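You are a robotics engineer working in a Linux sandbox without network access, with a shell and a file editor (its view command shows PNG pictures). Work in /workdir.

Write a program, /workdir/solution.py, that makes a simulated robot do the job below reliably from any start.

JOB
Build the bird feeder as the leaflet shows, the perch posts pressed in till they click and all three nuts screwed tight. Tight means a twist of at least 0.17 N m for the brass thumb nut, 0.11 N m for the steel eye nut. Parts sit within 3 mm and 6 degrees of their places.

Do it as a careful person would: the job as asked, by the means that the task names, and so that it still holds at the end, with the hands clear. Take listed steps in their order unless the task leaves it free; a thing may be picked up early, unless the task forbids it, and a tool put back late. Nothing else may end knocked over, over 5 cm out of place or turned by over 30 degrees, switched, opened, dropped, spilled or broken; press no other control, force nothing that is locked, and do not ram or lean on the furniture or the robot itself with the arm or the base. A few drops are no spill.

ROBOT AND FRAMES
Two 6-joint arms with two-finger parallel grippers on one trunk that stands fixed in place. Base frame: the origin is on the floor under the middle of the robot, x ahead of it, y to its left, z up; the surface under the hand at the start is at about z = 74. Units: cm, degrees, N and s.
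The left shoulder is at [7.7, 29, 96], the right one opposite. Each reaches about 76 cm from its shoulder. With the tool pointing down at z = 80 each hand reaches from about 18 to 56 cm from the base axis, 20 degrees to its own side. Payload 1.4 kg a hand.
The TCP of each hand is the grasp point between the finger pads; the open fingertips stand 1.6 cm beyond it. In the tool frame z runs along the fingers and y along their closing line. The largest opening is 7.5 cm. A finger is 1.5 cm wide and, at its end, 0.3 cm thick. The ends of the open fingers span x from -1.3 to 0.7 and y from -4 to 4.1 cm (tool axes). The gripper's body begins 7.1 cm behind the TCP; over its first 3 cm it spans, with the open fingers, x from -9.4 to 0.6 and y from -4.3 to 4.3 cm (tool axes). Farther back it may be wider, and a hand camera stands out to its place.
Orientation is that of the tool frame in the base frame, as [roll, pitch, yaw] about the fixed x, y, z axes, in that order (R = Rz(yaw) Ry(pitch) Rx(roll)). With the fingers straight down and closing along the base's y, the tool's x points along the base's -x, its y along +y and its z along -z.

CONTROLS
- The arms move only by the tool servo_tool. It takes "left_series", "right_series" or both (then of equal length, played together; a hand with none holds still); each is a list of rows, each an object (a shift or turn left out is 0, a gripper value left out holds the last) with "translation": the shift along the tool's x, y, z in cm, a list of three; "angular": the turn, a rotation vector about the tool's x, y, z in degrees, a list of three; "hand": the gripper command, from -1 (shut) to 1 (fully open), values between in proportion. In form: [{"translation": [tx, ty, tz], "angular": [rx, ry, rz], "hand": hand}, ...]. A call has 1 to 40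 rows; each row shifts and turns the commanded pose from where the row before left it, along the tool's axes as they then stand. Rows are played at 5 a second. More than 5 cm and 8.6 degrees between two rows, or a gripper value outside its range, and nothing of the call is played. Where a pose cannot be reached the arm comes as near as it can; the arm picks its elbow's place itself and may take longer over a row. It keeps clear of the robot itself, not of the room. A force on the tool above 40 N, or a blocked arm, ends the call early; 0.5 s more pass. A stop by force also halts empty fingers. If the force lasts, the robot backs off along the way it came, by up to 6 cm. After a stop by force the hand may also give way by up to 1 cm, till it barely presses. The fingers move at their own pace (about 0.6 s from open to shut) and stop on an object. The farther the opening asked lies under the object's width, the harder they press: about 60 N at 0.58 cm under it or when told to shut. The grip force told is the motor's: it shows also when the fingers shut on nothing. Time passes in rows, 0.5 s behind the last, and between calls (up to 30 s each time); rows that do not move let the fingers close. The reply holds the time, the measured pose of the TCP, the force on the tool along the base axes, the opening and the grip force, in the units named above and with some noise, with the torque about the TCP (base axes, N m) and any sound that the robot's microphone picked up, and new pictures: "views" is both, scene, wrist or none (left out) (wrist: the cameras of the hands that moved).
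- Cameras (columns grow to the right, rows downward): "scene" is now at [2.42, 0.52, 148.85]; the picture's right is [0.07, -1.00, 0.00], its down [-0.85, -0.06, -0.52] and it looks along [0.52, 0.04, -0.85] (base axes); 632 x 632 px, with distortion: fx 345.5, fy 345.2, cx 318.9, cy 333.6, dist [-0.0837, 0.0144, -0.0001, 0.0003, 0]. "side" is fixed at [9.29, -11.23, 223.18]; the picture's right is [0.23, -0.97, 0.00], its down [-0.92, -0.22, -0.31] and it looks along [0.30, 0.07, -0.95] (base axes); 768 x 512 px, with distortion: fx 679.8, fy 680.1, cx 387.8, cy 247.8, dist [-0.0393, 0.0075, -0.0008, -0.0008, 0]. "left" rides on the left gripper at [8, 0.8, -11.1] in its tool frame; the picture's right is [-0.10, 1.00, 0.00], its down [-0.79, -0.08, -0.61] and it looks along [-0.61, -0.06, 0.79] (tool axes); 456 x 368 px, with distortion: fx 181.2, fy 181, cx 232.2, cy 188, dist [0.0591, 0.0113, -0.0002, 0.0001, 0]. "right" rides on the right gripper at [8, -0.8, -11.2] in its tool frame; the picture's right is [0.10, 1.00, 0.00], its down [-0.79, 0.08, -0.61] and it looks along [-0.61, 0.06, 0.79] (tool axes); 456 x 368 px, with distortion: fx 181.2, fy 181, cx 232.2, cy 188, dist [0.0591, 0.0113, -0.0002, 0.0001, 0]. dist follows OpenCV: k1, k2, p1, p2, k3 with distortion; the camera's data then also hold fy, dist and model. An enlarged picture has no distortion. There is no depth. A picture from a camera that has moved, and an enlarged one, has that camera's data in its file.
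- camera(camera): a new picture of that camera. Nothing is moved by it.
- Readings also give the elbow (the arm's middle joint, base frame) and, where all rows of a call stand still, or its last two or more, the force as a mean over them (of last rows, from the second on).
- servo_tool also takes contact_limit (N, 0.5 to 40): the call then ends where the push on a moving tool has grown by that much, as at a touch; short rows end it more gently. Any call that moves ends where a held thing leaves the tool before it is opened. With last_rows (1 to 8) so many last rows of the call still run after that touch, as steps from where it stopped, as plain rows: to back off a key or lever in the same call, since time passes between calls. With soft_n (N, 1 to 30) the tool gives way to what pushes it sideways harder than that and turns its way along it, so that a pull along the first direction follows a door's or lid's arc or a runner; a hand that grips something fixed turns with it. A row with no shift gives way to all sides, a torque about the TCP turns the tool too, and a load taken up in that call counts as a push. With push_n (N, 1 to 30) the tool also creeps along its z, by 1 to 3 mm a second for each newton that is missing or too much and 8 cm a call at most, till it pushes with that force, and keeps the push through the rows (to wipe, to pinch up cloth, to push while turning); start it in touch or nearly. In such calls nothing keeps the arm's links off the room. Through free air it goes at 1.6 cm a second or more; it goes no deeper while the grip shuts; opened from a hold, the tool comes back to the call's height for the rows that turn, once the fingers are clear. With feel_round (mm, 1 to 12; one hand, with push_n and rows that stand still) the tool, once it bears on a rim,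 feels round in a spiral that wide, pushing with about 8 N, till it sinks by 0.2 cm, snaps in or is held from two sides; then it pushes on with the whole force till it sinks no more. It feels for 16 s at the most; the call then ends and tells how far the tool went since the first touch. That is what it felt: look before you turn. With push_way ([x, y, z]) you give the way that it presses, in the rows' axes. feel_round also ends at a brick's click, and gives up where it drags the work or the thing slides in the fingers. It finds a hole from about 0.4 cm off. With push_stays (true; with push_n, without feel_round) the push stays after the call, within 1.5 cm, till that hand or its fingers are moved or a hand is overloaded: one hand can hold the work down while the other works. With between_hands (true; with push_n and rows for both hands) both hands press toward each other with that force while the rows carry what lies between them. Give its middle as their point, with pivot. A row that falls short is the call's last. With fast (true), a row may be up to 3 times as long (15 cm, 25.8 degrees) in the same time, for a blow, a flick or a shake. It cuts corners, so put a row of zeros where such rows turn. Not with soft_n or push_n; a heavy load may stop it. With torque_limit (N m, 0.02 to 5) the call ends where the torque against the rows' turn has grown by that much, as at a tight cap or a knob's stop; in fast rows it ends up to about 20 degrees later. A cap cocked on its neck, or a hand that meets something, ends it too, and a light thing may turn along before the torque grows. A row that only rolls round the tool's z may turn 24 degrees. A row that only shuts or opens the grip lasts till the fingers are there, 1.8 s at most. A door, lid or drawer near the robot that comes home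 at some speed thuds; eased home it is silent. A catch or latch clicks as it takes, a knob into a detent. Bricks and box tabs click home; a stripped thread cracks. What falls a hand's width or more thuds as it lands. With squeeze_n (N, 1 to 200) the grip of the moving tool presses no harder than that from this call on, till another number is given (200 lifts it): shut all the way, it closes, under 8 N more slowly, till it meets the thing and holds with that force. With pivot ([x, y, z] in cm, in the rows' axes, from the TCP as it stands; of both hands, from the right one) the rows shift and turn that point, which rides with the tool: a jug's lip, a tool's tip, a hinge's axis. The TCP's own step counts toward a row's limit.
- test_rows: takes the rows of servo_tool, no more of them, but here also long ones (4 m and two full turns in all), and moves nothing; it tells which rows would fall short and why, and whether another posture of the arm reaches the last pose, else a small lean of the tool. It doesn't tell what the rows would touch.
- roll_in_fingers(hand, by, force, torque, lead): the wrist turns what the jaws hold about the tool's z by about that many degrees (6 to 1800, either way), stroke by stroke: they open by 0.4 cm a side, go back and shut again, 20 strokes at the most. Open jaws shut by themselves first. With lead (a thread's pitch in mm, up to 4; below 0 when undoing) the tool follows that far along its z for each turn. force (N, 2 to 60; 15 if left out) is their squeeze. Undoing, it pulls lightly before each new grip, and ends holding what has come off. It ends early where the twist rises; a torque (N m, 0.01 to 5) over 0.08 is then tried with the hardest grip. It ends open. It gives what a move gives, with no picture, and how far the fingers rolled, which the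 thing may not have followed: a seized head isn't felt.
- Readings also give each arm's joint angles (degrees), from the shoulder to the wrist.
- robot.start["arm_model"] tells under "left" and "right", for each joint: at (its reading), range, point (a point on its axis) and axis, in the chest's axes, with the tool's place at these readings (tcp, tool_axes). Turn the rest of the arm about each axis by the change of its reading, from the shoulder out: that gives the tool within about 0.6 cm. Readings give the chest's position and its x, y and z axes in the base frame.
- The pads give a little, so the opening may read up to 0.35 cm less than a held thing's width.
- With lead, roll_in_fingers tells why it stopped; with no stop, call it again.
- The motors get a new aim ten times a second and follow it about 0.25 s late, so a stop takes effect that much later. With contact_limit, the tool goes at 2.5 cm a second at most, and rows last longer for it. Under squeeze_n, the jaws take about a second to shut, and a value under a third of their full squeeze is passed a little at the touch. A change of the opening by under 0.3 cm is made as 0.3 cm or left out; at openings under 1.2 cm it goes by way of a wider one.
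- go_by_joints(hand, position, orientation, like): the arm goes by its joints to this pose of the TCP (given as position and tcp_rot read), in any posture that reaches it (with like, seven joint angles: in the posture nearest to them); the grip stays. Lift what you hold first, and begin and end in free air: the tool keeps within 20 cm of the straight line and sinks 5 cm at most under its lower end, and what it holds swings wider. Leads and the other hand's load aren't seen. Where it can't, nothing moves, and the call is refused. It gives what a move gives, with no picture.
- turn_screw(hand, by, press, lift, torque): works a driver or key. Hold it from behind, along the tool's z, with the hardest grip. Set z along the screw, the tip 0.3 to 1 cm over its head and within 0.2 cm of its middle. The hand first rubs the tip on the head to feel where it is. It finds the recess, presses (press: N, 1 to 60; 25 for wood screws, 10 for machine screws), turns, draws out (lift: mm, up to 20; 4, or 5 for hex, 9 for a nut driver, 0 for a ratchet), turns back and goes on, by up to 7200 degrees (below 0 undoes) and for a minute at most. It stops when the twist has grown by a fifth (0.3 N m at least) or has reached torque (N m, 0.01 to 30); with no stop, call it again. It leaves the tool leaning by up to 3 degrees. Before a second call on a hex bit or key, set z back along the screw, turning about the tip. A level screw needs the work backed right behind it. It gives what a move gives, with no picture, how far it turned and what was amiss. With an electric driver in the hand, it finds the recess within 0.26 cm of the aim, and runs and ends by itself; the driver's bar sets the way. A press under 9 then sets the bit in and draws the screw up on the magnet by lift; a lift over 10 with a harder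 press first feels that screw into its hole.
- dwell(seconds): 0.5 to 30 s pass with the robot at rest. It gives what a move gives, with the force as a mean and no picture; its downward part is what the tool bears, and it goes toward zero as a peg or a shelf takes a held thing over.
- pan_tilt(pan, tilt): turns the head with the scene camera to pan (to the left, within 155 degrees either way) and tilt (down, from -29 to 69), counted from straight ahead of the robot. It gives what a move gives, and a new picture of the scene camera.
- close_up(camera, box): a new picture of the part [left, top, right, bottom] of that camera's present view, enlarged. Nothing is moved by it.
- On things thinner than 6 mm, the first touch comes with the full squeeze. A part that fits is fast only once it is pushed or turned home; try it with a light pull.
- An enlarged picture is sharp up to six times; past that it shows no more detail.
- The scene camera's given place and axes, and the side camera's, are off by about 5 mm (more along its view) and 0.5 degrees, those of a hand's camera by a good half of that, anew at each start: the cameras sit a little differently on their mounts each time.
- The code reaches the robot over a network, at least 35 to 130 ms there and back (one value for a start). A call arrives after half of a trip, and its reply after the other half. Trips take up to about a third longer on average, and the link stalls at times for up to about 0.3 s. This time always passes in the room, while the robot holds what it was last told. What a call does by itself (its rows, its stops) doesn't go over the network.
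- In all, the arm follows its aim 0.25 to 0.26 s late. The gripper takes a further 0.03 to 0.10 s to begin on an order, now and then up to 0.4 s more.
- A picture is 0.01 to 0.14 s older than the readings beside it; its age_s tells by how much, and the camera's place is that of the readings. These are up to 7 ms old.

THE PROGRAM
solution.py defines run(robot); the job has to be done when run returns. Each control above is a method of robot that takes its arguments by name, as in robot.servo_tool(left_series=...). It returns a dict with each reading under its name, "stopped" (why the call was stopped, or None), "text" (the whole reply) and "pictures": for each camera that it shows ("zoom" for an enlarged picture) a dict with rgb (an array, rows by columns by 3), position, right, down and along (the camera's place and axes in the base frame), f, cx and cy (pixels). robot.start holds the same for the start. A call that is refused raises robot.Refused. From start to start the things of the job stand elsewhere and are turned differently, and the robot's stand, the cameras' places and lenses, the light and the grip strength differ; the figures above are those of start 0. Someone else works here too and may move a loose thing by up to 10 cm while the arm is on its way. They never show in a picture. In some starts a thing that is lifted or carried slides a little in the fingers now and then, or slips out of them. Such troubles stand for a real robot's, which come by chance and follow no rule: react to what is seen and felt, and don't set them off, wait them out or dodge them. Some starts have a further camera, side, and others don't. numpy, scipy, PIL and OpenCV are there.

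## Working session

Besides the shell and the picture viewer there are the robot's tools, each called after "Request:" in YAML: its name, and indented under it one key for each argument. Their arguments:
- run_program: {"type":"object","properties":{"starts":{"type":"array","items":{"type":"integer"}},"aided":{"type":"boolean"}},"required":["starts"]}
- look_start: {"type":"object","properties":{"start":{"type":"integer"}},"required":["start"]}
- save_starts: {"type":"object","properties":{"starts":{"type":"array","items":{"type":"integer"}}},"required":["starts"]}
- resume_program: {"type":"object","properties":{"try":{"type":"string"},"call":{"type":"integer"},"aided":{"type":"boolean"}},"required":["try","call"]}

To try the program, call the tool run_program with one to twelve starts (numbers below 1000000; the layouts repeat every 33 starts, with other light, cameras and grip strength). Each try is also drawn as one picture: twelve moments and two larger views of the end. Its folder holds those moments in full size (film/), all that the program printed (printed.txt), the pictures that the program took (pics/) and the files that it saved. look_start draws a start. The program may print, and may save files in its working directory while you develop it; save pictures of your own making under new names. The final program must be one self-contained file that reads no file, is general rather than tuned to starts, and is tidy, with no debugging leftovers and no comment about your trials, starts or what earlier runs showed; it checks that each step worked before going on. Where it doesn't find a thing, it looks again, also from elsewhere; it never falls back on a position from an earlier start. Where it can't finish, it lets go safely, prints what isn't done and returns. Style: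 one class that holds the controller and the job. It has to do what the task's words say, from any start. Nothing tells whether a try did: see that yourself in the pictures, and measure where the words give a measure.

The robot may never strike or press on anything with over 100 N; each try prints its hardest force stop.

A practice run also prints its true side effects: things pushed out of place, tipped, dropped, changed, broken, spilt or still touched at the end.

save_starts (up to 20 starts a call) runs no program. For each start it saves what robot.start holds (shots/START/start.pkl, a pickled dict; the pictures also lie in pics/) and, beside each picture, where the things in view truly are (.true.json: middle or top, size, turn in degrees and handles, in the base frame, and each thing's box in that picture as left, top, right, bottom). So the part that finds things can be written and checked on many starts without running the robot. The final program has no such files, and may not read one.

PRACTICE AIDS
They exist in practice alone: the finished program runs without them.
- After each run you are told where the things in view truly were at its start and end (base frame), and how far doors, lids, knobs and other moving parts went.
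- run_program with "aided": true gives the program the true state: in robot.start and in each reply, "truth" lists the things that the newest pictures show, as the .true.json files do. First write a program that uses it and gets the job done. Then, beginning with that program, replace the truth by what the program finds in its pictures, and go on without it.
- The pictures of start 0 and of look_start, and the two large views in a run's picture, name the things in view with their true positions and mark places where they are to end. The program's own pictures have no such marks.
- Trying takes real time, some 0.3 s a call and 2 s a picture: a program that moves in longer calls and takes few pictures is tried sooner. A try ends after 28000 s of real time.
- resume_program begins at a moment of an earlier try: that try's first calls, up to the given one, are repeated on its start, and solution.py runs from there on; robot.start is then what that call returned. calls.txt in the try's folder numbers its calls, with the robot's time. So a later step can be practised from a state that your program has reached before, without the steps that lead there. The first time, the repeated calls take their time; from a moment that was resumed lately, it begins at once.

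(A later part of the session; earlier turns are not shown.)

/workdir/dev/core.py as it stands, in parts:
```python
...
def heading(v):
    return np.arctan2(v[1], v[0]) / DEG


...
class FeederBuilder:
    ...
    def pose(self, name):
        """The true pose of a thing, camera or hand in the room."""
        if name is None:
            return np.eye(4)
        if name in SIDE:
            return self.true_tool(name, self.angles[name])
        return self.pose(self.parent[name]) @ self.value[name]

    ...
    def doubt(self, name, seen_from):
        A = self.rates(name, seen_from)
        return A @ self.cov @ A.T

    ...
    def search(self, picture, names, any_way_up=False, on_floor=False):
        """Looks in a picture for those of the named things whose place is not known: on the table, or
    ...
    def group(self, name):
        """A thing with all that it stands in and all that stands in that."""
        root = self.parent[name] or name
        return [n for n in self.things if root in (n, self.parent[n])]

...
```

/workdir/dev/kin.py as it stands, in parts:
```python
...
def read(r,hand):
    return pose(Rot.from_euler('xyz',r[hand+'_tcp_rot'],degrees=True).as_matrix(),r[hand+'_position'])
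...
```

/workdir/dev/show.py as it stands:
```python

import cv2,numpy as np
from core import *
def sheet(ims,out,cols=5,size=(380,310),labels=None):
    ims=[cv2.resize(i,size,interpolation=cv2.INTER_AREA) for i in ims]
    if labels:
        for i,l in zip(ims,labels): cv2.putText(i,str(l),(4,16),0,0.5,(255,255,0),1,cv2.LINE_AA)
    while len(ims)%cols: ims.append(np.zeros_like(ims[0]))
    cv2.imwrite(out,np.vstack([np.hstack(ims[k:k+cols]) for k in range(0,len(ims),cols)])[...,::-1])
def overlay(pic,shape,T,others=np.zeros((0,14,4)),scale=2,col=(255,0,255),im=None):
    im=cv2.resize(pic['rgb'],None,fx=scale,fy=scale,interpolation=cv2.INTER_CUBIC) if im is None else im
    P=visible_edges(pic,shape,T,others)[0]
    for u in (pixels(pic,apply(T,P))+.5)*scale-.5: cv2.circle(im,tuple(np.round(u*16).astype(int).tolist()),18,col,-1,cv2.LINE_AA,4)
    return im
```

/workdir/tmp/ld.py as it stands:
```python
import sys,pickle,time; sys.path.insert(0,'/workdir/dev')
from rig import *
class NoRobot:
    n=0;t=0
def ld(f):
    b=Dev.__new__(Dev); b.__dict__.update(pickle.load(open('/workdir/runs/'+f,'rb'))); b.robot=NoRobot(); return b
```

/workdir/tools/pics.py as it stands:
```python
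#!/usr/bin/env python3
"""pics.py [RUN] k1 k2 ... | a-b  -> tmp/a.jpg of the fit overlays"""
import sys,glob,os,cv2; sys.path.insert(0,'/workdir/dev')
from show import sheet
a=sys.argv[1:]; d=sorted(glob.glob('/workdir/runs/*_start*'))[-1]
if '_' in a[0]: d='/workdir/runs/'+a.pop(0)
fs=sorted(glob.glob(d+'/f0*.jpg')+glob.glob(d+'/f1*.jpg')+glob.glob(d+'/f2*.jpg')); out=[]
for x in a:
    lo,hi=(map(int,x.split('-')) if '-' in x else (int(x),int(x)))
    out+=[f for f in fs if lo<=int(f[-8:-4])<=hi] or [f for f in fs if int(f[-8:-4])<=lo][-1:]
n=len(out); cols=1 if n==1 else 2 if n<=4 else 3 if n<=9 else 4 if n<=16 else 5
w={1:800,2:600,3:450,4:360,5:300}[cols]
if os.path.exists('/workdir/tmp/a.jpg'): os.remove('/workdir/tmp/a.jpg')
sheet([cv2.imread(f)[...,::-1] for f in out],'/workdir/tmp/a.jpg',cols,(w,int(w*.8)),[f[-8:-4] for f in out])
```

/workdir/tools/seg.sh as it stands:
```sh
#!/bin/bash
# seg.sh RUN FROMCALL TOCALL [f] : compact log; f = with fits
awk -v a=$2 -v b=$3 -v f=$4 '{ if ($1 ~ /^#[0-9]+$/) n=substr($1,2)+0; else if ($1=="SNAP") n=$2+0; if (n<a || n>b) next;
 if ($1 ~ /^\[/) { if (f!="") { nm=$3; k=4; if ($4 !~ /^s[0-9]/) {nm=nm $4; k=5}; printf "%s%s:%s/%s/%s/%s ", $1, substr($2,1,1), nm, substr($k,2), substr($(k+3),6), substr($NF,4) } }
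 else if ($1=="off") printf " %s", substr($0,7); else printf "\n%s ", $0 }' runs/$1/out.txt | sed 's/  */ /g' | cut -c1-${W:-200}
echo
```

```bash
cd /workdir; cat > tmp/t2.py <<'E'
import re,glob,numpy as np,subprocess,ast
out=[]
for d in sorted(glob.glob('runs/046_*')):
    L=open(d+'/moves.txt').read().splitlines()
    prev=None;lag=None
    for i,l in enumerate(L):
        if 'go_by_joints' in l:
            m=re.search(r"'like': (\[[^\]]*\])",l); q=ast.literal_eval(m.group(1))
            if q[3]<48:
                ctx=' | '.join(x[:150] for x in L[max(0,i-2):i] if 'go_by' not in x)
                F=re.findall(r"F\[([^\]]*)\]",ctx); lg=re.findall(r"lag.*",ctx)
                out.append((q[3],d[-7:],l.split()[0],np.round(q,0).tolist(),F[-1:] ,[x[:30] for x in lg[-1:]]))
for o in sorted(out): print(*o)
E
python3 tmp/t2.py | cut -c1-170
```

```text
31.3 start87 861 [-23.0, 64.0, 0.0, 31.0, 65.0, 90.0, 105.0] ['-4.2, 0.4, 13.1'] ['lag l 1.79 2.40']
31.9 start52 455 [-5.0, 76.0, 0.0, 32.0, 26.0, 72.0, -26.0] ['3.9, -0.5, 0.1'] ['lag r 0.27 0.16']
32.6 start47 764 [3.0, 68.0, 0.0, 33.0, 65.0, 36.0, -80.0] ['-0.1, 0.4, 0.8'] ['lag r 0.21 0.22']
32.6 start87 939 [-22.0, 62.0, 0.0, 33.0, 72.0, 87.0, 103.0] ['-11.2, -2.0, 13.5'] ['lag l 2.32 4.68']
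32.8 start87 903 [-24.0, 65.0, 0.0, 33.0, 65.0, 85.0, 104.0] ['0.0, -0.5, 0.2'] ['lag r 0.17 0.28']
33.1 start46 701 [-2.0, 63.0, 0.0, 33.0, 84.0, 106.0, 88.0] ['4.3, 1.0, -0.1'] ['lag r 0.07 0.12']
33.1 start48 789 [4.0, 66.0, 0.0, 33.0, 72.0, 54.0, -82.0] ['-2.4, -0.2, 0.0'] ['lag r 0.17 0.33']
33.1 start87 880 [-23.0, 63.0, 0.0, 33.0, 63.0, 91.0, 105.0] ['-7.8, 3.9, 27.1'] ['lag l 2.97 3.52']
33.1 start87 882 [-23.0, 66.0, 0.0, 33.0, 64.0, 90.0, 106.0] ['-2.7, -0.9, 0.9'] ['lag l 0.42 0.73']
33.5 start87 863 [-23.0, 65.0, 0.0, 34.0, 66.0, 90.0, 105.0] ['0.9, 0.1, -0.4'] ['lag l 0.83 1.40']
33.7 start51 732 [33.0, 50.0, 0.0, 34.0, 83.0, 78.0, -58.0] ['2.9, 0.9, 0.5'] ['lag r 0.83 1.80']
34.0 start87 941 [-22.0, 63.0, 0.0, 34.0, 70.0, 88.0, 104.0] ['-3.4, -0.9, -0.7'] ['lag l 1.60 3.97']
34.6 start87 842 [-23.0, 63.0, 0.0, 35.0, 63.0, 90.0, 105.0] ['-4.3, 0.8, 12.0'] ['lag l 1.52 2.52']
34.8 start48 880 [-10.0, 64.0, 0.0, 35.0, 61.0, 84.0, -14.0] ['2.2, 0.4, 0.1'] ['lag l 0.13 0.30']
35.1 start87 844 [-23.0, 64.0, 0.0, 35.0, 65.0, 90.0, 105.0] ['1.4, 0.1, 0.8'] ['lag l 0.47 0.81']
35.2 start46 532 [-16.0, 71.0, 0.0, 35.0, 39.0, 60.0, -34.0] ['2.8, -1.7, 0.0'] ['lag r 0.12 0.16']
35.2 start46 586 [10.0, 56.0, 0.0, 35.0, 80.0, 92.0, 10.0] ['3.6, -0.3, 0.9'] ['lag r 0.12 0.30']
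35.8 start52 322 [1.0, 70.0, 0.0, 36.0, 43.0, 75.0, -35.0] ['-0.7, 0.0, 0.7'] ['lag r 0.44 0.55']
36.7 start89 1364 [32.0, 47.0, 0.0, 37.0, 85.0, 67.0, -66.0] ['-2.4, -1.7, -1.6'] ['lag r 0.65 1.72']
37.0 start52 275 [35.0, 71.0, 0.0, 37.0, 23.0, 100.0, 11.0] ['-3.3, 2.7, -0.6'] ['lag l 0.20 0.37']
37.1 start89 1208 [32.0, 48.0, 0.0, 37.0, 85.0, 68.0, -70.0] ['-2.8, -1.4, -1.5'] ['lag r 0.86 2.28']
37.2 start64 685 [-2.0, 60.0, 0.0, 37.0, 78.0, 105.0, 74.0] ['4.5, -0.1, 0.4'] ['lag r 0.16 0.25']
37.4 start52 937 [-12.0, 61.0, 0.0, 37.0, 66.0, 75.0, -56.0] ['-5.8, -1.3, -0.6'] ['lag l 0.04 0.38']
37.6 start52 390 [-12.0, 55.0, 0.0, 38.0, 70.0, 87.0, -12.0] ['0.0, -0.7, 0.8'] ['lag r 0.18 0.07']
37.6 start64 891 [25.0, 69.0, 0.0, 38.0, 38.0, 80.0, -19.0] ['-4.5, -2.3, 0.1'] ['lag r 0.15 0.30']
37.7 start64 761 [1.0, 60.0, 0.0, 38.0, 73.0, 105.0, 78.0] ['3.9, 0.8, 1.3'] ['lag r 0.13 0.26']
38.0 start77 376 [-18.0, 72.0, 0.0, 38.0, 26.0, 66.0, -34.0] ['-4.9, 1.5, -0.2'] ['lag r 0.16 0.28']
38.2 start48 217 [42.0, 64.0, 0.0, 38.0, 65.0, 73.0, -48.0] ['-3.4, -2.4, 0.3'] ['lag r 0.28 0.35']
38.3 start51 1229 [39.0, 47.0, 0.0, 38.0, 85.0, 78.0, -72.0] ['2.7, 2.3, 1.5'] ['lag r 0.65 2.23']
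38.3 start52 841 [4.0, 60.0, 0.0, 38.0, 81.0, 76.0, -87.0] ['3.5, -0.6, 0.3'] ['lag r 0.12 0.39']
38.4 start47 688 [25.0, 57.0, 0.0, 38.0, 55.0, 107.0, 23.0] ['-2.0, -1.3, -0.2'] ['lag r 0.11 0.20']
39.1 start51 1385 [36.0, 46.0, 0.0, 39.0, 84.0, 72.0, -76.0] ['-4.0, -1.4, -1.6'] ['lag r 0.98 2.26']
39.2 start48 306 [-17.0, 66.0, 0.0, 39.0, 67.0, 100.0, 49.0] ['-3.9, 1.0, 0.0'] ['lag r 0.21 0.31']
39.2 start87 183 [44.0, 64.0, 0.0, 39.0, 71.0, 79.0, -54.0] ['-0.5, -0.4, 0.4'] ['lag r 0.24 0.35']
39.5 start88 1039 [66.0, 65.0, 0.0, 40.0, 49.0, 92.0, 2.0] ['0.5, -3.3, 0.5'] ['lag l 0.35 0.28']
39.7 start86 1366 [46.0, 44.0, 0.0, 40.0, 85.0, 101.0, 56.0] ['-2.1, 3.4, -2.4'] ['lag l 0.99 2.52']
39.9 start64 639 [-18.0, 55.0, 0.0, 40.0, 60.0, 80.0, -27.0] ['-4.8, 2.1, -1.4'] ['lag r 0.19 0.34']
39.9 start88 757 [-4.0, 59.0, 0.0, 40.0, 73.0, 107.0, 82.0] ['-3.4, 0.2, -1.6'] ['lag r 0.26 0.38']
39.9 start89 1109 [32.0, 47.0, 0.0, 40.0, 83.0, 99.0, 78.0] ['-4.0, 2.4, -2.6'] ['lag l 1.32 3.34']
40.8 start51 1231 [36.0, 46.0, 0.0, 41.0, 84.0, 72.0, -75.0] ['-2.2, -1.4, -1.4'] ['lag r 0.46 0.85']
40.8 start89 1210 [32.0, 46.0, 0.0, 41.0, 84.0, 67.0, -66.0] ['2.4, 1.5, 0.5'] ['lag r 0.06 0.32']
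40.9 start51 419 [27.0, 62.0, 0.0, 41.0, 73.0, 92.0, -50.0] ['-3.6, -1.0, 0.5'] ['lag r 0.16 0.32']
40.9 tart111 88 [36.0, 65.0, 0.0, 41.0, 56.0, 101.0, 31.0] ['0.0, 0.4, -0.2'] ['lag r 0.12 0.47']
41.0 start86 904 [-2.0, 58.0, 0.0, 41.0, 82.0, 105.0, 90.0] ['3.0, -0.3, -0.2'] ['lag r 0.21 0.17']
41.3 start64 1044 [12.0, 66.0, 0.0, 41.0, 40.0, 72.0, -31.0] ['4.3, 0.8, 0.4'] ['lag r 0.21 0.30']
41.5 start48 440 [-12.0, 53.0, 0.0, 42.0, 67.0, 85.0, -9.0] ['-3.3, 1.3, -1.0'] ['lag r 0.18 0.17']
41.7 start87 702 [56.0, 55.0, 0.0, 42.0, 55.0, 120.0, 51.0] ['-2.1, 3.1, -1.0'] ['lag l 0.29 0.22']
41.9 start77 356 [57.0, 62.0, 0.0, 42.0, 76.0, 88.0, 10.0] ['-2.0, 2.2, -0.3'] ['lag l 0.05 0.36']
42.0 start52 436 [-8.0, 52.0, 0.0, 42.0, 68.0, 88.0, -8.0] ['1.3, -0.1, 1.8'] ['lag r 0.21 0.31']
42.1 start87 418 [13.0, 70.0, 0.0, 42.0, 28.0, 102.0, 9.0] ['-2.8, -1.0, 1.0'] ['lag r 0.18 0.38']
42.4 start86 1523 [44.0, 43.0, 0.0, 42.0, 85.0, 97.0, 65.0] ['-3.8, 2.7, -1.7'] ['lag l 0.54 1.59']
42.5 start87 161 [28.0, 62.0, 0.0, 42.0, 66.0, 88.0, -55.0] ['-2.8, 2.2, -0.4'] ['lag l 0.35 0.30']
42.6 start48 507 [33.0, 62.0, 0.0, 43.0, 77.0, 88.0, -75.0] ['-1.8, -0.9, -0.6'] ['lag r 0.10 0.46']
42.6 start88 598 [-27.0, 70.0, 0.0, 43.0, 28.0, 49.0, -45.0] ['1.4, 0.0, 0.3'] ['lag r 0.25 0.39']
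43.0 start52 651 [-15.0, 65.0, 0.0, 43.0, 72.0, 101.0, -104.0] ['-0.2, -0.2, -0.1'] ['lag r 0.10 0.29']
43.1 start48 646 [57.0, 63.0, 0.0, 43.0, 77.0, 89.0, 101.0] ['-0.9, 2.2, -0.5'] ['lag l 0.19 0.11']
43.6 start48 460 [-4.0, 70.0, 0.0, 44.0, 21.0, 64.0, -41.0] ['-4.7, -0.4, -0.1'] ['lag r 0.16 0.37']
43.7 start51 977 [3.0, 64.0, 0.0, 44.0, 50.0, 92.0, 2.0] ['1.0, -0.2, -0.7'] ['lag r 0.16 0.19']
43.8 start51 673 [-2.0, 56.0, 0.0, 44.0, 76.0, 107.0, 84.0] ['-2.4, -0.2, -1.2'] ['lag r 0.30 0.44']
44.0 start89 1059 [32.0, 46.0, 0.0, 44.0, 83.0, 99.0, 78.0] ['-1.8, 1.3, -0.5'] ['lag l 0.16 0.25']
44.1 start86 1368 [44.0, 43.0, 0.0, 44.0, 85.0, 98.0, 64.0] ['4.0, -3.0, 1.6'] ['lag l 0.08 0.33']
44.6 start87 352 [7.0, 66.0, 0.0, 45.0, 46.0, 61.0, -46.0] ['-2.6, -1.0, -0.2'] ['lag r 0.05 0.26']
44.8 start48 391 [24.0, 69.0, 0.0, 45.0, 22.0, 104.0, 12.0] ['-1.8, 0.9, -0.1'] ['lag l 0.17 0.67']
44.9 start51 1152 [-24.0, 62.0, 0.0, 45.0, 62.0, 88.0, -32.0] ['2.9, -1.4, -0.1'] ['lag r 0.23 0.43']
45.0 start64 808 [0.0, 58.0, 0.0, 45.0, 57.0, 87.0, -8.0] ['3.4, -0.1, -0.4'] ['lag l 0.16 0.12']
45.2 start89 935 [11.0, 64.0, 0.0, 45.0, 66.0, 77.0, 104.0] ['-3.1, -0.3, 0.7'] ['lag r 0.08 0.33']
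45.7 start48 286 [56.0, 60.0, 0.0, 46.0, 78.0, 89.0, -31.0] ['1.1, -0.2, 0.8'] ['lag l 0.25 0.32']
45.8 start47 283 [23.0, 60.0, 0.0, 46.0, 72.0, 89.0, 14.0] ['0.2, 0.4, 0.0'] ['lag l 0.14 0.47']
45.9 start64 1172 [35.0, 50.0, 0.0, 46.0, 88.0, 90.0, 26.0] ['-0.9, 0.5, 0.5'] ['lag r 0.01 0.00']
45.9 start86 1331 [31.0, 47.0, 0.0, 46.0, 56.0, 51.0, 46.0] ['1.6, -0.5, 1.0'] ['lag l 0.25 0.19']
46.0 start52 531 [34.0, 60.0, 0.0, 46.0, 76.0, 90.0, -73.0] ['-2.0, -0.7, -0.5'] ['lag r 0.07 0.29']
46.2 start88 851 [-9.0, 57.0, 0.0, 46.0, 62.0, 88.0, -13.0] ['3.9, 1.6, 1.1'] ['lag l 0.15 0.20']
46.3 start88 709 [-17.0, 50.0, 0.0, 46.0, 63.0, 86.0, -20.0] ['-5.3, 1.2, -1.8'] ['lag r 0.19 0.27']
46.5 start51 330 [20.0, 60.0, 0.0, 46.0, 75.0, 89.0, 98.0] ['-1.8, 0.6, -0.2'] ['lag l 0.05 0.37']
46.8 start87 470 [38.0, 59.0, 0.0, 47.0, 67.0, 92.0, 90.0] ['3.7, -1.5, -0.3'] ['lag l 0.16 0.08']
46.9 start86 600 [2.0, 50.0, 0.0, 47.0, 75.0, 89.0, 2.0] ['-4.6, -0.5, -0.3'] ['lag r 0.17 0.35']
47.0 start52 1162 [72.0, 61.0, 0.0, 47.0, 65.0, 95.0, -108.0] ['1.5, -4.4, -0.9'] ['lag l 0.22 0.34']
47.0 start86 1000 [2.0, 58.0, 0.0, 47.0, 38.0, 101.0, 17.0] ['0.1, 0.3, 0.3'] ['lag l 0.21 0.16']
47.2 start47 413 [-5.0, 67.0, 0.0, 47.0, 22.0, 84.0, -9.0] ['3.7, -0.8, 0.0'] ['lag r 0.03 0.16']
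47.3 start48 1112 [-6.0, 67.0, 0.0, 47.0, 22.0, 85.0, -4.0] ['1.0, 0.0, 0.1'] ['lag r 0.13 0.34']
47.4 start88 291 [26.0, 59.0, 0.0, 47.0, 73.0, 90.0, 6.0] ['-3.7, 0.5, 0.1'] ['lag l 0.10 0.29']
47.6 start88 550 [-19.0, 66.0, 0.0, 48.0, 21.0, 79.0, -16.0] ['-4.8, 2.0, 1.0'] ['lag r 0.04 0.26']
47.6 start88 566 [-19.0, 55.0, 0.0, 48.0, 33.0, 78.0, -17.0] ['-0.5, -0.2, -0.3'] ['lag r 0.16 0.13']
47.8 start46 795 [-12.0, 60.0, 0.0, 48.0, 36.0, 63.0, -32.0] ['-4.8, -1.5, -0.8'] ['lag l 0.14 0.29']
```

```bash
cd /workdir; W=260 tools/seg.sh 046_start47 759 782 f | head -60; python3 tools/pics.py 046_start47 760-767
```

```text
#759 889s left at [True] True 
SNAP 759 ('install', ('end',)) t=889 wall 1522 cpu 122 {'servo_tool': 926, 'pan_tilt': 3, 'close_up': 396, 'go_by_joints': 23} 
#759 889s MOVE pane 2 right fit cost 8.6 w0.3 tilt 55 slant 6 to [43.68 1.41 78.05] grasp at [2.28 0. 6.83] [523]s:rack/0.68/0.09/5 
#760 889s way pane 2 8.6 None [524]r:ALL/0.61/0.17/2 [525]r:floor/0.64/0.54/16 [526]r:pane2/0.52/0.03/1 [527]s:pane2/0.65/0.50/7 
#767 908s SETBACK the right arm is too short for a pose [('install', 3050), ('carry_out', 2409), ('pick', 2268), ('close_on', 2242), ('glide', 1357), ('commanded', 1352)] 
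SNAP 767 setback t=908 wall 1548 cpu 125 {'servo_tool': 944, 'pan_tilt': 3, 'close_up': 401, 'go_by_joints': 24} [528]s:floor/0.88/0.01/0 [529]s:roof/0.84/0.04/0 [530]s:end1/0.68/0.12/2 [531]s:rack/0.68/0.04/2 [532]s:end2/0.68/0.08/3 [533]s:pane1/0.89/0.01/0 [
missing [] 
#780 918s None [551]s:rack/0.68/0.04/2 
#781 918s way pane 2 20 None [552]s:rack/0.68/0.04/1 
#782 918s SETBACK pane 2 cannot be brought to its place [('install', 3055)] 
SNAP 782 setback t=918 wall 1581 cpu 129 {'servo_tool': 955, 'pan_tilt': 3, 'close_up': 419, 'go_by_joints': 24} [553]s:floor/0.86/0.01/0 [554]s:roof/0.84/0.04/0 [555]s:end1/0.67/0.01/0 [556]s:rack/0.68/0.03/1 [557]s:end2/0.68/0.01/0 [558]s:pane1/0.89/0.00/0 [
missing [] 
```

View /workdir/tmp/a.jpg

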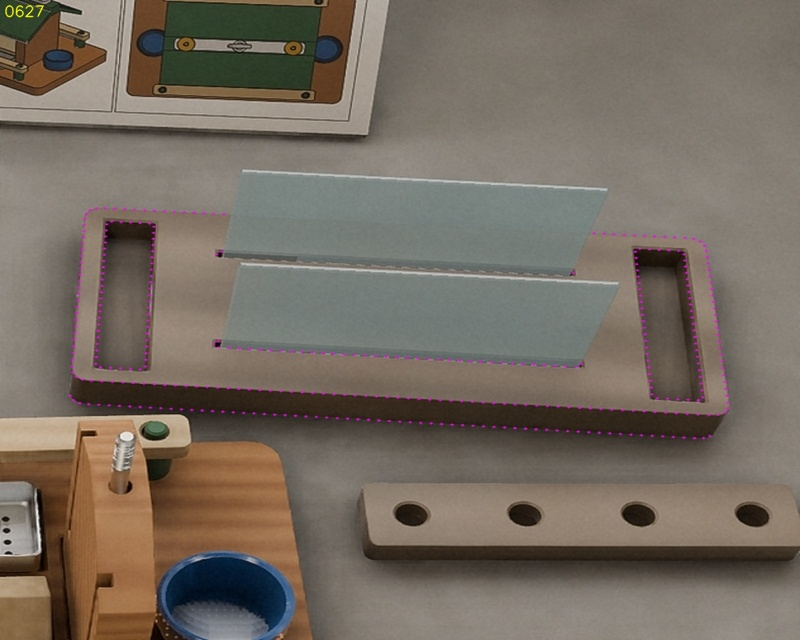

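```bash
cd /workdir; cat src/60_room.py src/70_job.py
```

```text
    # ------------------------------------------------------------ making room

    def loose_parts(self, sort=None):
        return [n for n in self.things if kind(n) in PLACES and n not in self.seat and sort in (None, kind(n))]

    def lanes(self, name, ways):
        """For some ways to drag the floor or the rack: what lies in each lane, and what it costs to clear it."""
        outline = self.footprint(name, self.pose(name))[:, 0]
        blockers, costs = [[] for _ in ways], np.zeros(len(ways))
        for other in [n for n in self.things if self.parent[n] is None and n != name]:
            footprint = self.footprint(other, self.pose(other))[:, 0]
            needed = min(1.2, gaps_between(outline, footprint)[0] - 0.15)
            for k in np.flatnonzero(gaps_between(outline, footprint, ways[:, :2]) < needed):
                blockers[k].append(other)
                costs[k] += dict(holder=3.5, roof=4, end=4, rail=3.5, bar=3, floor=np.inf, rack=np.inf, leaflet=np.inf).get(kind(other), 2)
        for k, way in enumerate(ways):
            if min(cv2.pointPolygonTest(self.table, (float(x), float(y)), True) for x, y in outline + way[:2]) < -3.5:
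                costs[k] = np.inf
        return blockers, costs

    def handle(self, name, way):
        """The best hold to drag the floor or the rack by: on itself, or on a part that stands in it."""
        best, middle = None, self.pose(name)[:3, 3]
        for part in [n for n in self.group(name) if n == name or (kind(n) in ('pan', 'rail', 'end', 'pane') and (n in self.seat or name == 'rack'))]:
            bottom = middle[2] + (HOLLOW[name] if part == name else self.shape(name)['size'][2])
            G, widths, costs = grasps(part, [ground_under(self.pose(part), bottom)])
            for other in [n for n in self.seat if kind(n) != 'rod'] if part == 'floor' else ():    # its recess may be filled
                costs[np.linalg.norm(G[:, :2, 3] - self.seat[other][:2, 3], axis=1) < 5.5] = np.inf
            lever = np.abs(np.cross((self.pose(part) @ G)[:, :3, 3] - middle, unit(way))[:, 2])
            move = self.best_hold(part, (G, widths, costs + 0.2 * lever), self.obstacles([name] * (part == name)), True, way)
            if move and (not best or move['cost'] < best['cost']):
                best = move
        return best

    def clear_lane(self, name, way, blockers):
        outline = self.footprint(name, self.pose(name))
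        for other in blockers:
            self.set_aside(other, [cv2.convexHull(np.vstack([outline, outline + np.float32(way[:2])]))])

    def drag(self, name, way, blockers=()):
        """Slides the floor or the rack over the table, once the things in its lane are out of the way."""
        goal = self.pose(name)[:3, 3] + way
        self.clear_lane(name, way, blockers)
        move = self.handle(name, way)
        self.note('drag', name, way, move and (move['name'], move['hand'], move['cost']))
        if not move:
            raise Trouble(f'there is no hold on the {name}')
        hand = move['hand']
        self.close_on(move)
        for _ in range(12):
            left, before = (goal - self.pose(name)[:3, 3]) * [1, 1, 0], self.pose(hand)[:3, 3]
            if np.linalg.norm(left) < 0.8:
                break
            stopped = self.slide(hand, left * min(1, 4 / np.linalg.norm(left)), 0.8)
            self.value[name] = shift(*(self.pose(hand)[:3, 3] - before) * [1, 1, 0]) @ self.value[name]
            self.loosen(name, 0.3 * self.slack(name))
            self.follow(name)
            self.note('dragged', self.pose(name)[:3, 3], heading(self.pose(name)[:2, 0]), self.reply[hand + '_force'])
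            self.insist(stopped)
            if np.linalg.norm((goal - self.pose(name)[:3, 3])[:2]) > np.linalg.norm(left) - 0.3:
                break
        self.glide(hand, self.pose(hand))
        self.grip(hand, max(move['opening'], 1.25))
        self.lift(hand)
        self.follow(name)

    def set_aside(self, name, lanes=()):
        """Moves a loose thing to a free spot on the table, off some lanes."""
        hand, goals = self.parent[name] if self.parent[name] in SIDE else None, []
        if name == 'holder':
            self.home.setdefault(name, self.pose(name))
        for rest in rests(name)[1::-1] if kind(name) == 'post' else self.ways_to_rest(name):
            goals.append(self.table_goal(name, rest, lanes=lanes))
            target = hand and self.destination(hand, goals[-1])
            if target is not None:
                return self.put_down(hand, target)
            move = not hand and self.move_to(name, goals[-1])
            if move:
                return self.carry_out(move)
        for gap, goal in itertools.product((0.5, 1, 1.5, 2.2), goals) if hand else ():
            target = self.destination(hand, goal, [gap + 0.2])
            if target is not None:
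                return self.put_down(hand, target, gap)
        raise Trouble(f'there is no place to put {name}')

    def ease(self, stand, ways, trouble, rate):
        """Drags the floor or the rack along the way that lessens trouble() most, if one is worth its
        length (at some rate) and the clearing of its lane.  True if it did."""
        self.follow(stand)
        T, (blockers, costs) = self.value[stand], self.lanes(stand, ways)
        costs += 1.5 + rate * np.linalg.norm(ways, axis=1) + self.setbacks * self.rng.random(len(ways))
        least, best = trouble(), None
        for k in np.argsort(costs):
            if costs[k] < least - 5 * rate:
                self.value[stand] = shift(*ways[k] - unit(ways[k])) @ T    # a drag may fall a little short
                cost = costs[k] + trouble()
                self.value[stand] = T
                if cost < least - 2 * rate and self.handle(stand, ways[k]):
                    least, best = cost, k
        if best is not None:
            self.home.update({stand: T} if stand == 'rack' and stand not in self.home else {})
            self.drag(stand, ways[best], blockers[best])
        return best is not None

    def centre_floor(self):
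        """Slides the floor to where both hands reach all of it."""
        def awkward():
            T = self.pose('floor')
            return 0.9 * max(T[0, 3] + 5 * abs(T[0, 0]) - 41, 0) + 0.25 * max(abs(T[1, 3]) - 4, 0)

        self.ease('floor', box(range(0, -30, -1), range(-13, 14, 2), (0,)), awkward, 0.03)

    def bring_floor_in_reach(self, name):
        """Slides the floor if the hands can hardly put a part into it where it stands."""
        def trouble():
            return 2 * min(NO_WAY, *self.placing_costs(name).values())

        if trouble() > 11:
            self.ease('floor', box((0, 3, -3, -6, -9, -13, -17, -21), (0, 4, -4, 8, -8), (0,))[1:], trouble, 0.2)

    def hold_cost(self, name, way=(0, 0, 0), skip=()):
        """The cost of the best hold on a part, were it shifted some way."""
        T = self.value[name]
        self.value[name] = shift(*way) @ T
        hold = self.can_take(name, skip)
        self.value[name] = T
        return hold['cost'] if hold else NO_WAY

    def fingertips_on(self, hand, name, spot):
        """The tool poses within a hand's reach in which its shut fingertips hover over a spot, just clear of a part and the table."""
        facing = shift(*spot) @ turn(2, heading(spot - [6, 30 * SIDE[hand], 0]) + np.arange(0, 360, 15))
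        tools = facing[:, None, None] @ turn(1, np.r_[180:140:-8, 140:112:-2.5])[:, None] @ turn(2, np.arange(0, 360, 15)) @ shift(0.1, 0, -1.5)
        tools = shift(0, 0, self.shape(name)['size'].min() + 1) @ tools[joint_room(self.angles_for(hand, tools)) > 3]
        for _ in range(7 * bool(len(tools))):
            tools[:, 2, 3] -= gripper_gaps(hand, tools, 0, self.solids_at(name, self.pose(name)))[0] - 0.15
        return tools

    def best_rake(self, name):
        """The best way to slide a part toward the middle of the table with the shut fingertips behind an edge
        of it, or None.  A post slides along its axis or rolls across it."""
        T, shape, best = self.pose(name), self.shape(name), None
        if self.parent[name] or kind(name) in ('pane', 'end'):
            return None
        middle = apply(T, (0, 0, 2.69) if name == 'eye' else shape['middle'])
        headings, lengths = heading((38 - middle[0], -0.4 * middle[1])) + np.array([0, 30, -30, 55, -55, 80, -80]), (6, 3)
        if kind(name) == 'post':
            headings, lengths = heading(T[:2, 2]) + np.arange(0, 360, 90), (6, 3, 10)
        ways = np.vstack([length * turn(2, headings)[:, :3, 0] for length in lengths])
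        blockers, costs = self.lanes(name, ways)
        costs += [0.05 * k + self.hold_cost(name, ways[k], blockers[k]) if cost < np.inf else 0 for k, cost in enumerate(costs)]
        for k, behind, hand in itertools.product(np.argsort(costs)[:6], (1.5, 0.9, 0.6, 0.3, 0.1, -0.1, -0.3), SIDE):
            way, limit = ways[k], best['cost'] if best else 2 * NO_WAY
            spot = middle - behind * shape['size'].min() * unit(way)
            tools = self.fingertips_on(hand, name, spot) if costs[k] < min(limit - 2, NO_WAY) and (behind < 1 or kind(name) == 'post') else []
            if not len(tools):
                continue
            back, gone = UP + 0.6 * unit(way), [name] + blockers[k]
            stages = [self.stances(hand, shift(*off) @ tools[:, None], 0.0, self.obstacles(skip), (0,))
                      for off, skip in ((0 * back, ()), (3 * back, ()), (way / 2, gone), (way, gone))]
            caught = 0.15 - gripper_gaps(hand, shift(*0.7 * unit(way)) @ tools, 0, self.solids_at(name, T))[0]
            extra = 10 * np.clip(0.4 - caught, 0, 0.4) + 12 * (caught < 0.2) - 5 * min(behind, 0) + self.setbacks * self.rng.random(len(tools))
            found = self.cheapest(costs[k] + extra, stages, limit)
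            if found:
                best = dict(hand=hand, cost=found[0], reach=inv(T) @ tools[found[1]], way=way, back=back, blockers=blockers[k])
        return best

    def rake(self, name, move):
        """Presses the shut fingertips on a part that cannot be taken where it lies, and slides it over the table."""
        hand, planned = move['hand'], self.pose(name)

        def tool(height):
            return shift(*height * move['back']) @ self.pose(name) @ move['reach']

        self.note('rake', name, hand, move['cost'], move['way'], 180 - tilt(tool(0)))
        self.clear_lane(name, move['way'], [n for n in move['blockers'] if kind(n) in PLACES and self.can_take(n)])
        self.park(OTHER[hand])
        self.travel(hand, tool(3), 0)
        self.look_around(hand)
        self.make_sure(hand, name, planned)
        self.insist(self.glide(hand, tool(0.6)))
        self.inspect(hand, name)
        self.home_in(hand, lambda: tool(0.6), 0.2, 3)
        self.insist(self.slide(hand, (tool(0) - self.pose(hand))[:3, 3], 0.2))
        for _ in range(5):
            if self.reply[hand + '_force'][2] > 4 or min(gripper_gaps(hand, self.pose(hand)[None], 0, [])) < 0.25:
                break
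            self.insist(self.slide(hand, -0.3 * UP, 0.15))
            self.note('pressed', self.pose(hand)[:3, 3] - tool(0)[:3, 3], self.reply[hand + '_force'])
        stopped = self.slide(hand, move['way'], 0.4)
        self.note('raked', stopped, self.reply[hand + '_force'])
        self.value[name] = shift(*move['way']) @ self.value[name]
        self.loosen(name, self.slack(name))
        self.lift(hand, 3)
        self.take_stock()

    def make_way(self, name):
        """Helps a part that can hardly be taken: shifts a loose thing beside it, or the rack, or the part
        itself.  True if it did."""
        def trouble(skip=()):
            if kind(name) == 'pane':
                return (self.move_to(name, self.fitting_goal(name), DEAD_END) or dict(cost=NO_WAY))['cost']
            return self.hold_cost(name, skip=skip)

        def trouble_to_rake():
            cost = (self.best_rake(name) or dict(cost=NO_WAY))['cost']
            return 0.5 * max(cost - 12, 0) if cost < NO_WAY else NO_WAY

        def near(other, gap):
            return other in self.things and other != name and gaps_between(outline[:, 0], self.footprint(other, self.pose(other))[:, 0])[0] < gap

        now, outline = trouble(), self.footprint(name, self.pose(name))
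        if now < max(6.3 - self.setbacks, 4):
            return False
        for other in self.loose_parts() + ['holder'] if kind(name) != 'pane' else ():
            if near(other, 10) and not self.parent[other] and trouble([other]) + self.hold_cost(other) < now - 2:
                self.set_aside(other, [cv2.convexHull(np.vstack([outline + np.float32(p) for p in circle(6, corners=8)]))])
                return True
        ways = box((0, -3, -5, -7.5, -10, -13, -16, -19), (0, 3, -3, 6, -6, 10, -10), (0,))[1:]
        if near('rack', 16) and self.ease('rack', ways, trouble, 0.25):
            return True
        move = self.best_rake(name)
        self.note('way', name, round(now, 1), move and (round(move['cost'], 1), move['way']))
        if now == NO_WAY and near('rack', 16) and (not move or move['cost'] > NO_WAY) and self.ease('rack', ways, trouble_to_rake, 0.25):
            return True
        if not move or (now < NO_WAY and move['cost'] > 1.3 * now - 3 + 3 * self.setbacks):
            return False
        self.rake(name, move)
        return True

    def fetch_from_behind(self):
        """Brings forward the parts that the feeder would bar the hands from, once it stands tall."""
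        tall = [solid for sort in ('end', 'roof') for T in PLACES[sort].poses for solid in self.solids_at(sort, self.pose('floor') @ T)]
        gone = self.loose_parts('end') + self.loose_parts('pane')
        for name in [n for n in self.loose_parts() if n not in gone]:
            for _ in range(4):
                later = (self.can_take(name, gone, tall) or dict(cost=NO_WAY))['cost']
                if later < 6 or not self.make_way(name):
                    break
            if later > 3 and later > self.hold_cost(name) + 2:
                self.set_aside(name)

    def put_back(self):
        """Returns the rack and the holder to where they stood."""
        for name in sorted(self.home, reverse=True):
            way = (self.home[name] - self.pose(name))[:3, 3] * [1, 1, 0]
            if np.linalg.norm(way) < 3.7 and apart(self.home[name], self.pose(name))[1] < 15:
                continue
            if name == 'rack':
                ways = np.array([way - short * unit(way) for short in (0, 1.5, 3)])
                k = next((k for k in range(3) if self.handle(name, ways[k])), 0)
                self.drag(name, ways[k], self.lanes(name, ways)[0][k] and ['holder'])
            else:
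                spots = [shift(x, y) @ self.home[name] @ turn(2, a) for x in (0, -1, -2) for y in (0, 1.5, -1.5) for a in (0, 12, -12)]
                room = self.room_map([name], blind=False)
                move = self.move_to(name, self.resting_goal(spots, [np.dot(apart(T, self.home[name]), (1, 0.1)) - 3 * min(self.room_at(room, name, T), 1) for T in spots]))
                if not move:
                    raise Trouble('the holder cannot be put back')
                self.carry_out(move)

    # ------------------------------------------------------------ the job

    def begin(self):
        """Parks the arms and finds the things from the head."""
        self.insist(self.play({h: self.joint_way(h, [PARK]) for h in SIDE}))
        self.lens['scene'] = self.call('pan_tilt', pan=0, tilt=58)['pictures']['scene']
        self.enter('scene', camera_pose(self.lens['scene']), spread((0.5, 0.5, 0.9), 0.5))
        for _ in range(3):
            picture = self.survey()
            self.learn_table(picture)
            self.search(picture, THINGS)
            self.note('survey', picture)
            if 'floor' in self.things:
                return self.learn_extent(picture)
        raise Trouble('the floor is not to be seen')

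    def learn_hands(self):
        """Lets each hand look at the table, which tells the errors of its readings."""
        for hand, s in SIDE.items():
            self.travel(hand, shift(30, 22 * s, 96) @ turn(2, -25 * s) @ turn(1, 165), 7.5)
            self.look_around(hand)
            self.learn_fingers(hand)
            self.look_around(hand)
            self.park(hand)

    def install(self, sort):
        """Takes one more part of a kind into the feeder, if need be by way of the table."""
        for name in filter(None, map(self.held, SIDE)):
            if self.destination(self.carrier(name), self.fitting_goal(name)) is None and tilt(self.pose(name)) > 45 and sort != 'post':
                self.hand_over(self.carrier(name))
            return self.deliver(name, self.fitting_goal(name))
        if not self.free_places(sort):
            return None
        if not self.loose_parts(sort):
            self.hunt([n for n in THINGS if kind(n) == sort and n not in self.seat])
        names = sorted(self.loose_parts(sort), key=lambda n: (self.parent[n] != 'floor', self.pose(n)[0, 3] * (-1 if sort == 'pane' else 1)))
        self.bring_floor_in_reach(names[0])
        for helps in range(9):
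            move = next(filter(None, map(self.plan, names[:1] if sort == 'pane' else names)), None)
            self.note('move', move)
            names = [move['name'] if move else names[0]]
            if (not move or (move['cost'] > 4 and helps < 3)) and self.make_way(names[0]) and names[0] in self.things:
                continue
            if not move or names[0] not in self.things:
                break
            self.carry_out(move)
            if move['goal']['fits']:
                return None
        if self.setbacks and names[0] in self.things and self.parent[names[0]] is None:    # it may be a mirage
            self.forget(names[0])
        raise Trouble(f'{names[0]} cannot be brought to its place')

    def fasten(self, name):
        if name in self.seat:
            (self.press_post if kind(name) == 'post' else self.tighten)(name)

    def get_clear(self, hand):
        """After a setback: frees a hand from what it touches."""
        if not self.held(hand):
            self.grip(hand, self.gap[hand])
        if np.abs(self.angles[hand] - PARK).max() > 3:
            with contextlib.suppress(Trouble):
                self.lift_out(hand)

    def recover(self, keep):
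        """Puts things in order after a setback.  A part that is held is put down, unless `keep` is its kind."""
        for hand in SIDE:
            self.get_clear(hand)
        self.take_stock()
        for name in filter(None, map(self.held, SIDE)):
            if kind(name) != keep:
                self.set_aside(name)

    def persist(self, task, *arguments, tries=8):
        """Does a task; after each setback it recovers and tries again."""
        for self.setbacks in range(tries):
            try:
                if self.setbacks:
                    again = task == self.install and (self.setbacks % 2 or arguments == ('pane',))
                    self.recover(arguments[0] if again else None)
                task(*arguments)
                self.note('snap', task.__name__, arguments)
                return
            except (Trouble, ArithmeticError, LookupError, TypeError, ValueError, cv2.error) as trouble:
                self.note('setback', trouble)
                last = trouble
        raise Trouble(last)

    def attempt(self, task, *arguments):
        """Does a task that the feeder can do without; if it fails, only puts things in order."""
        try:
            self.persist(task, *arguments, tries=4)
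        except Trouble as trouble:
            print('Left undone:', trouble)
            self.persist(self.recover, None)

    def assemble(self):
        """Goes through the leaflet's steps, leaving out what is done."""
        for sort in PLACES:
            if self.free_places(sort) and sort in ('post', 'end'):
                self.attempt(self.centre_floor if sort == 'post' else self.fetch_from_behind)
            for _ in range(2 * len(PLACES[sort].poses)):
                for name in [n for n in self.seat if kind(n) == sort and sort in FASTENED and n not in self.fast]:
                    self.persist(self.fasten, name)
                if self.free_places(sort):
                    self.persist(self.install, sort)
            if sort == 'thumb' and 'eye' not in self.fast:    # the second nut may have eased the first
                self.persist(self.fasten, next(n for n in self.seat if kind(n) == sort))

    def undone(self):
        """What is still missing of the job, in words."""
        missing = [f'{len(self.free_places(sort))} x {sort} not fitted' for sort in PLACES if self.free_places(sort)]
        return missing + [f'{n} not fastened' for n in self.seat if kind(n) in FASTENED and n not in self.fast]

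    def wind_up(self):
        """Sets down what is held and takes both hands away, as far as that can be done."""
        for hand in SIDE:
            with contextlib.suppress(Trouble):
                self.get_clear(hand)
                if self.held(hand):
                    self.set_aside(self.held(hand))
            with contextlib.suppress(Trouble):
                self.park(hand)

    def build(self):
        try:
            self.begin()
            self.persist(self.learn_hands)
            for _ in range(2):
                if self.undone():
                    self.assemble()
                    self.persist(self.take_stock)
        except Trouble as trouble:
            print('Stopped:', trouble)
        self.wind_up()
        if self.home:
            with contextlib.suppress(Trouble):
                self.attempt(self.put_back)
            self.wind_up()
        print('Not done: ' + '; '.join(self.undone()) if self.undone() else 'The bird feeder is built.')


def run(robot):
    FeederBuilder(robot).build()
```

```bash
cd /workdir; python3 tools/pics.py 046_start47 524-527; cat > tmp/t1.py <<'E'
exec(open('tmp/ld.py').read())
np.set_printoptions(precision=2,suppress=True,linewidth=200)
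for f in ('046_start47/snap0759.pkl','046_start47/snap0767.pkl','046_start47/snap0782.pkl','046_start47/snap0821.pkl'):
    b=ld(f)
    for n in ('pane 1','pane 2'):
        print(n,b.parent[n],b.value[n][:3,3],Rotation.from_matrix(b.value[n][:3,:3]).as_rotvec(degrees=True),b.pose(n)[:3,3], np.sqrt(np.diag(b.doubt(n,'rack')))*[1,1,1,57,57,57])
    print(b.pose('rack')[:3,3],heading(b.pose('rack')[:2,0]),b.pose('floor')[:3,3],b.pose('holder')[:3,3])
E
python3 tmp/t1.py; cat src/37_watch.py
```

```text
pane 1 rack [-0.09  2.79  0.6 ] [-0.11  0.13 -0.29] [ 55.35 -18.31  74.52] [0.02 0.05 0.03 0.39 0.22 0.19]
pane 2 rack [-0.06 -2.76  0.6 ] [ 0.37 -0.12  0.07] [ 60.88 -18.73  74.5 ] [0.02 0.05 0.03 0.4  0.22 0.2 ]
[ 58.14 -18.45  73.91] 85.33957463949324 [40.29  1.26 74.09] [ 46.63 -24.35  73.97]
pane 1 rack [-0.09  2.79  0.6 ] [-0.14  0.09 -0.26] [ 55.33 -18.38  74.53] [0.02 0.05 0.03 0.39 0.22 0.19]
pane 2 rack [ 0.11 -1.69  0.6 ] [ 9.16 -1.79  1.74] [ 59.81 -18.54  74.51] [0.06 0.25 0.1  1.64 0.4  0.47]
[ 58.12 -18.52  73.92] 85.29242049393598 [40.28  1.27 74.09] [ 46.63 -24.35  73.97]
pane 1 rack [-0.09  2.78  0.6 ] [-0.21  0.02 -0.15] [ 55.31 -18.37  74.55] [0.02 0.05 0.03 0.38 0.2  0.17]
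pane 2 rack [ 0.11 -1.76  0.57] [ 8.67 -1.8   1.72] [ 59.86 -18.54  74.51] [0.06 0.23 0.08 1.49 0.36 0.43]
[ 58.09 -18.51  73.94] 85.24773243349046 [40.26  1.28 74.08] [ 46.63 -24.33  73.97]
pane 1 rack [-0.09  2.77  0.6 ] [-0.28 -0.11  0.  ] [ 55.28 -18.35  74.58] [0.02 0.04 0.03 0.36 0.17 0.14]
pane 2 rack [ 0.11 -1.85  0.56] [ 7.9  -1.86  1.72] [ 59.91 -18.53  74.52] [0.05 0.2  0.07 1.24 0.3  0.37]
[ 58.05 -18.49  73.97] 85.18245774626624 [40.24  1.29 74.09] [ 46.62 -24.33  73.96]

    # ------------------------------------------------------------ keeping track of things

    def refit(self, picture, name, keen=False):
        """Brings a thing's pose up to date from a picture.  The head also seeks round about for a loose
        thing that fits badly; with `keen`, any camera does for any thing.  True if it was seen, False if it
        is not there, None if the picture cannot tell."""
        found, slack, widened = self.fit(picture, name), self.slack(name), 0
        roams = (keen or (picture['camera'] == 'scene' and self.parent[name] is None)) and not self.edge_on(picture, name)
        for scale, count, score in ((1, 25, 0.55), (12, 60, 0.65)) if roams else ():
            if found['count'] >= 8 and (found['score'] < 0.72 or (keen and scale == 1)):
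                wider = self.fit(picture, name, extra=scale * slack)
                if wider['score'] > max(found['score'] + 0.06, score) and wider['count'] >= count and not \
                        (self.parent[name] is None and name not in HOLLOW and self.taken(name, self.pose(self.eye(picture['camera'])) @ wider['pose'])):
                    found, widened = wider, scale
        self.note('fit', name, picture, found)
        if found['count'] < 20 or found['part'] < 0.08:
            return None
        score = found['score'] + 0.13 * (name == 'eye')    # bright steel takes the colour of what is behind it
        if score < 0.38:
            return False if found['part'] > 0.4 or (name in HOLLOW and found['count'] > 120) else None
        if score < 0.4 + 0.01 * min(found['odd'], 35) + 0.15 * (kind(name) in ('pane', 'rod')):
            return None
        if name not in SIDE and (widened or found['odd'] > 20):
            self.loosen(name, max(widened, 0.1) * slack)
        if picture['camera'] in SIDE and found['odd'] > 20 and self.parent.get(name) not in SIDE:
            self.loosen(picture['camera'] + ' local', spread(0.1, 0.15))
        self.accept(picture, name, found)
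        return True

    def slack(self, name):
        """How far a thing may slide unnoticed: along a rod or groove, in the fingers, in its seat, or on the table."""
        if name in SIDE or kind(name) == 'rod':
            return np.zeros((6, 6))
        if self.guide(name) is not None and (kind(name) == 'end' or self.parent[name] not in SIDE):
            return spread((0.08, 0.08, 0.3), 0.6)
        if self.parent[name] in SIDE:
            A, rock = adjoint(inv(self.value[name]) @ shift(0, 0, 0.5)), 0.1 if kind(name) == 'pane' else 1
            return A @ spread((0.4, 0.03 * rock, 0.4), (rock, 8, rock)) @ A.T
        if self.parent[name]:
            return spread(0.15, 1.5) if name in self.seat or self.parent[name] != 'floor' else spread(0.3, 5)
        return level_spread(self.pose(name), self.shape(name)['middle'], 0.6, 40 / self.shape(name)['size'].max(), 0.01, 0.05)

    def guide(self, name, depth=1.0, play=1.0):
        """The free place whose rod, pins or grooves a loose part has entered by more than some depth, or None."""
        for place in self.free_places(name) if name in self.loose_parts() else ():
            off = (inv(self.pose('floor')) @ self.pose(name) - place)[:3, 3]
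            if np.hypot(*off[:2]) < play and -3 < off[2] < PLACES[kind(name)].rises[0] - depth:
                return place
        return None

    def inspect(self, camera, name, also=(), margin=1.2):
        """Takes a close look at a thing, and at some others beside it."""
        picture = self.zoom(camera, apply(self.pose(name), self.shape(name)['corners']), margin)
        if picture is None:
            return None
        for other in also:
            self.refit(picture, other)
        return self.refit(picture, name, True)

    def follow(self, name):
        """Keeps track of the floor or the rack from the head, however far it has been shifted."""
        T, shape = self.pose(name), self.shape(name)
        self.loosen(name, level_spread(T, shape['middle'], 0.03, 0.1, 0, 0))
        if self.inspect('scene', name, margin=2.5) is not False:
            return
        picture, fits = self.zoom('scene', apply(T, shape['corners']), 11), []
        for way in box(*[np.arange(-10.5, 11, 3.5)] * 2, (0,)):
            self.value[name] = shift(*way) @ T
            fits.append(self.fit(picture, name, extra=level_spread(T, shape['middle'], 1.8, 8)))
        self.value[name] = T
        found = max(fits, key=lambda f: f['score'] * (f['part'] > 0.2))
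        if found['score'] < 0.55:
            raise Trouble(f'the {name} is not to be seen')
        self.loosen(name, level_spread(T, shape['middle'], 10, 20, 0.01, 0.05))
        self.accept(picture, name, found)
        raise Trouble(f'the {name} has been moved')

    def look_around(self, hand):
        """Tells where a hand is from all that its camera sees."""
        eye = hand + ' eye'
        picture = self.zoom(hand, apply(self.pose(eye), box((-9, 9), (-8, 3), (10,))), 0)
        if hand not in self.table_tone:
            self.learn_table(picture)
        standing = {n: T for n, T in self.in_view(picture).items() if not self.carrier(n)}
        floor, at_hand = inv(self.pose(eye)) @ self.pose('floor'), adjoint(inv(self.pose('floor')) @ self.pose(hand))
        for scale in (2, 10) if standing else ():
            shape = scenery([(inv(floor) @ T, self.shape(n)) for n, T in standing.items()])
            cov = scale * (self.doubt('floor', eye) + at_hand @ spread(0.1, 0.2) @ at_hand.T)
            found = fit_pose(picture, shape, floor, cov, self.screens(picture, *standing), self.rng)
            self.note('around', picture, shape, found, apart(floor, found['pose']))
            if found['score'] > 0.5 and found['count'] > 25:
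                self.loosen(hand + ' local', spread(0.1, 0.15) * (found['odd'] > 5))
                self.accept(picture, 'floor', found, at_hand @ spread(0.1, 0.25) @ at_hand.T)
                break
        if 'floor' in standing:
            self.refit(picture, 'floor')

    def learn_fingers(self, hand):
        """Finds how the hand's camera sits, from the open fingers in its picture."""
        picture = self.zoom(hand, apply(self.pose(hand), box((-3, 1), (-5.5, 5.5), (-3, 1.6))), 0.5)
        return self.refit(picture, hand)
```

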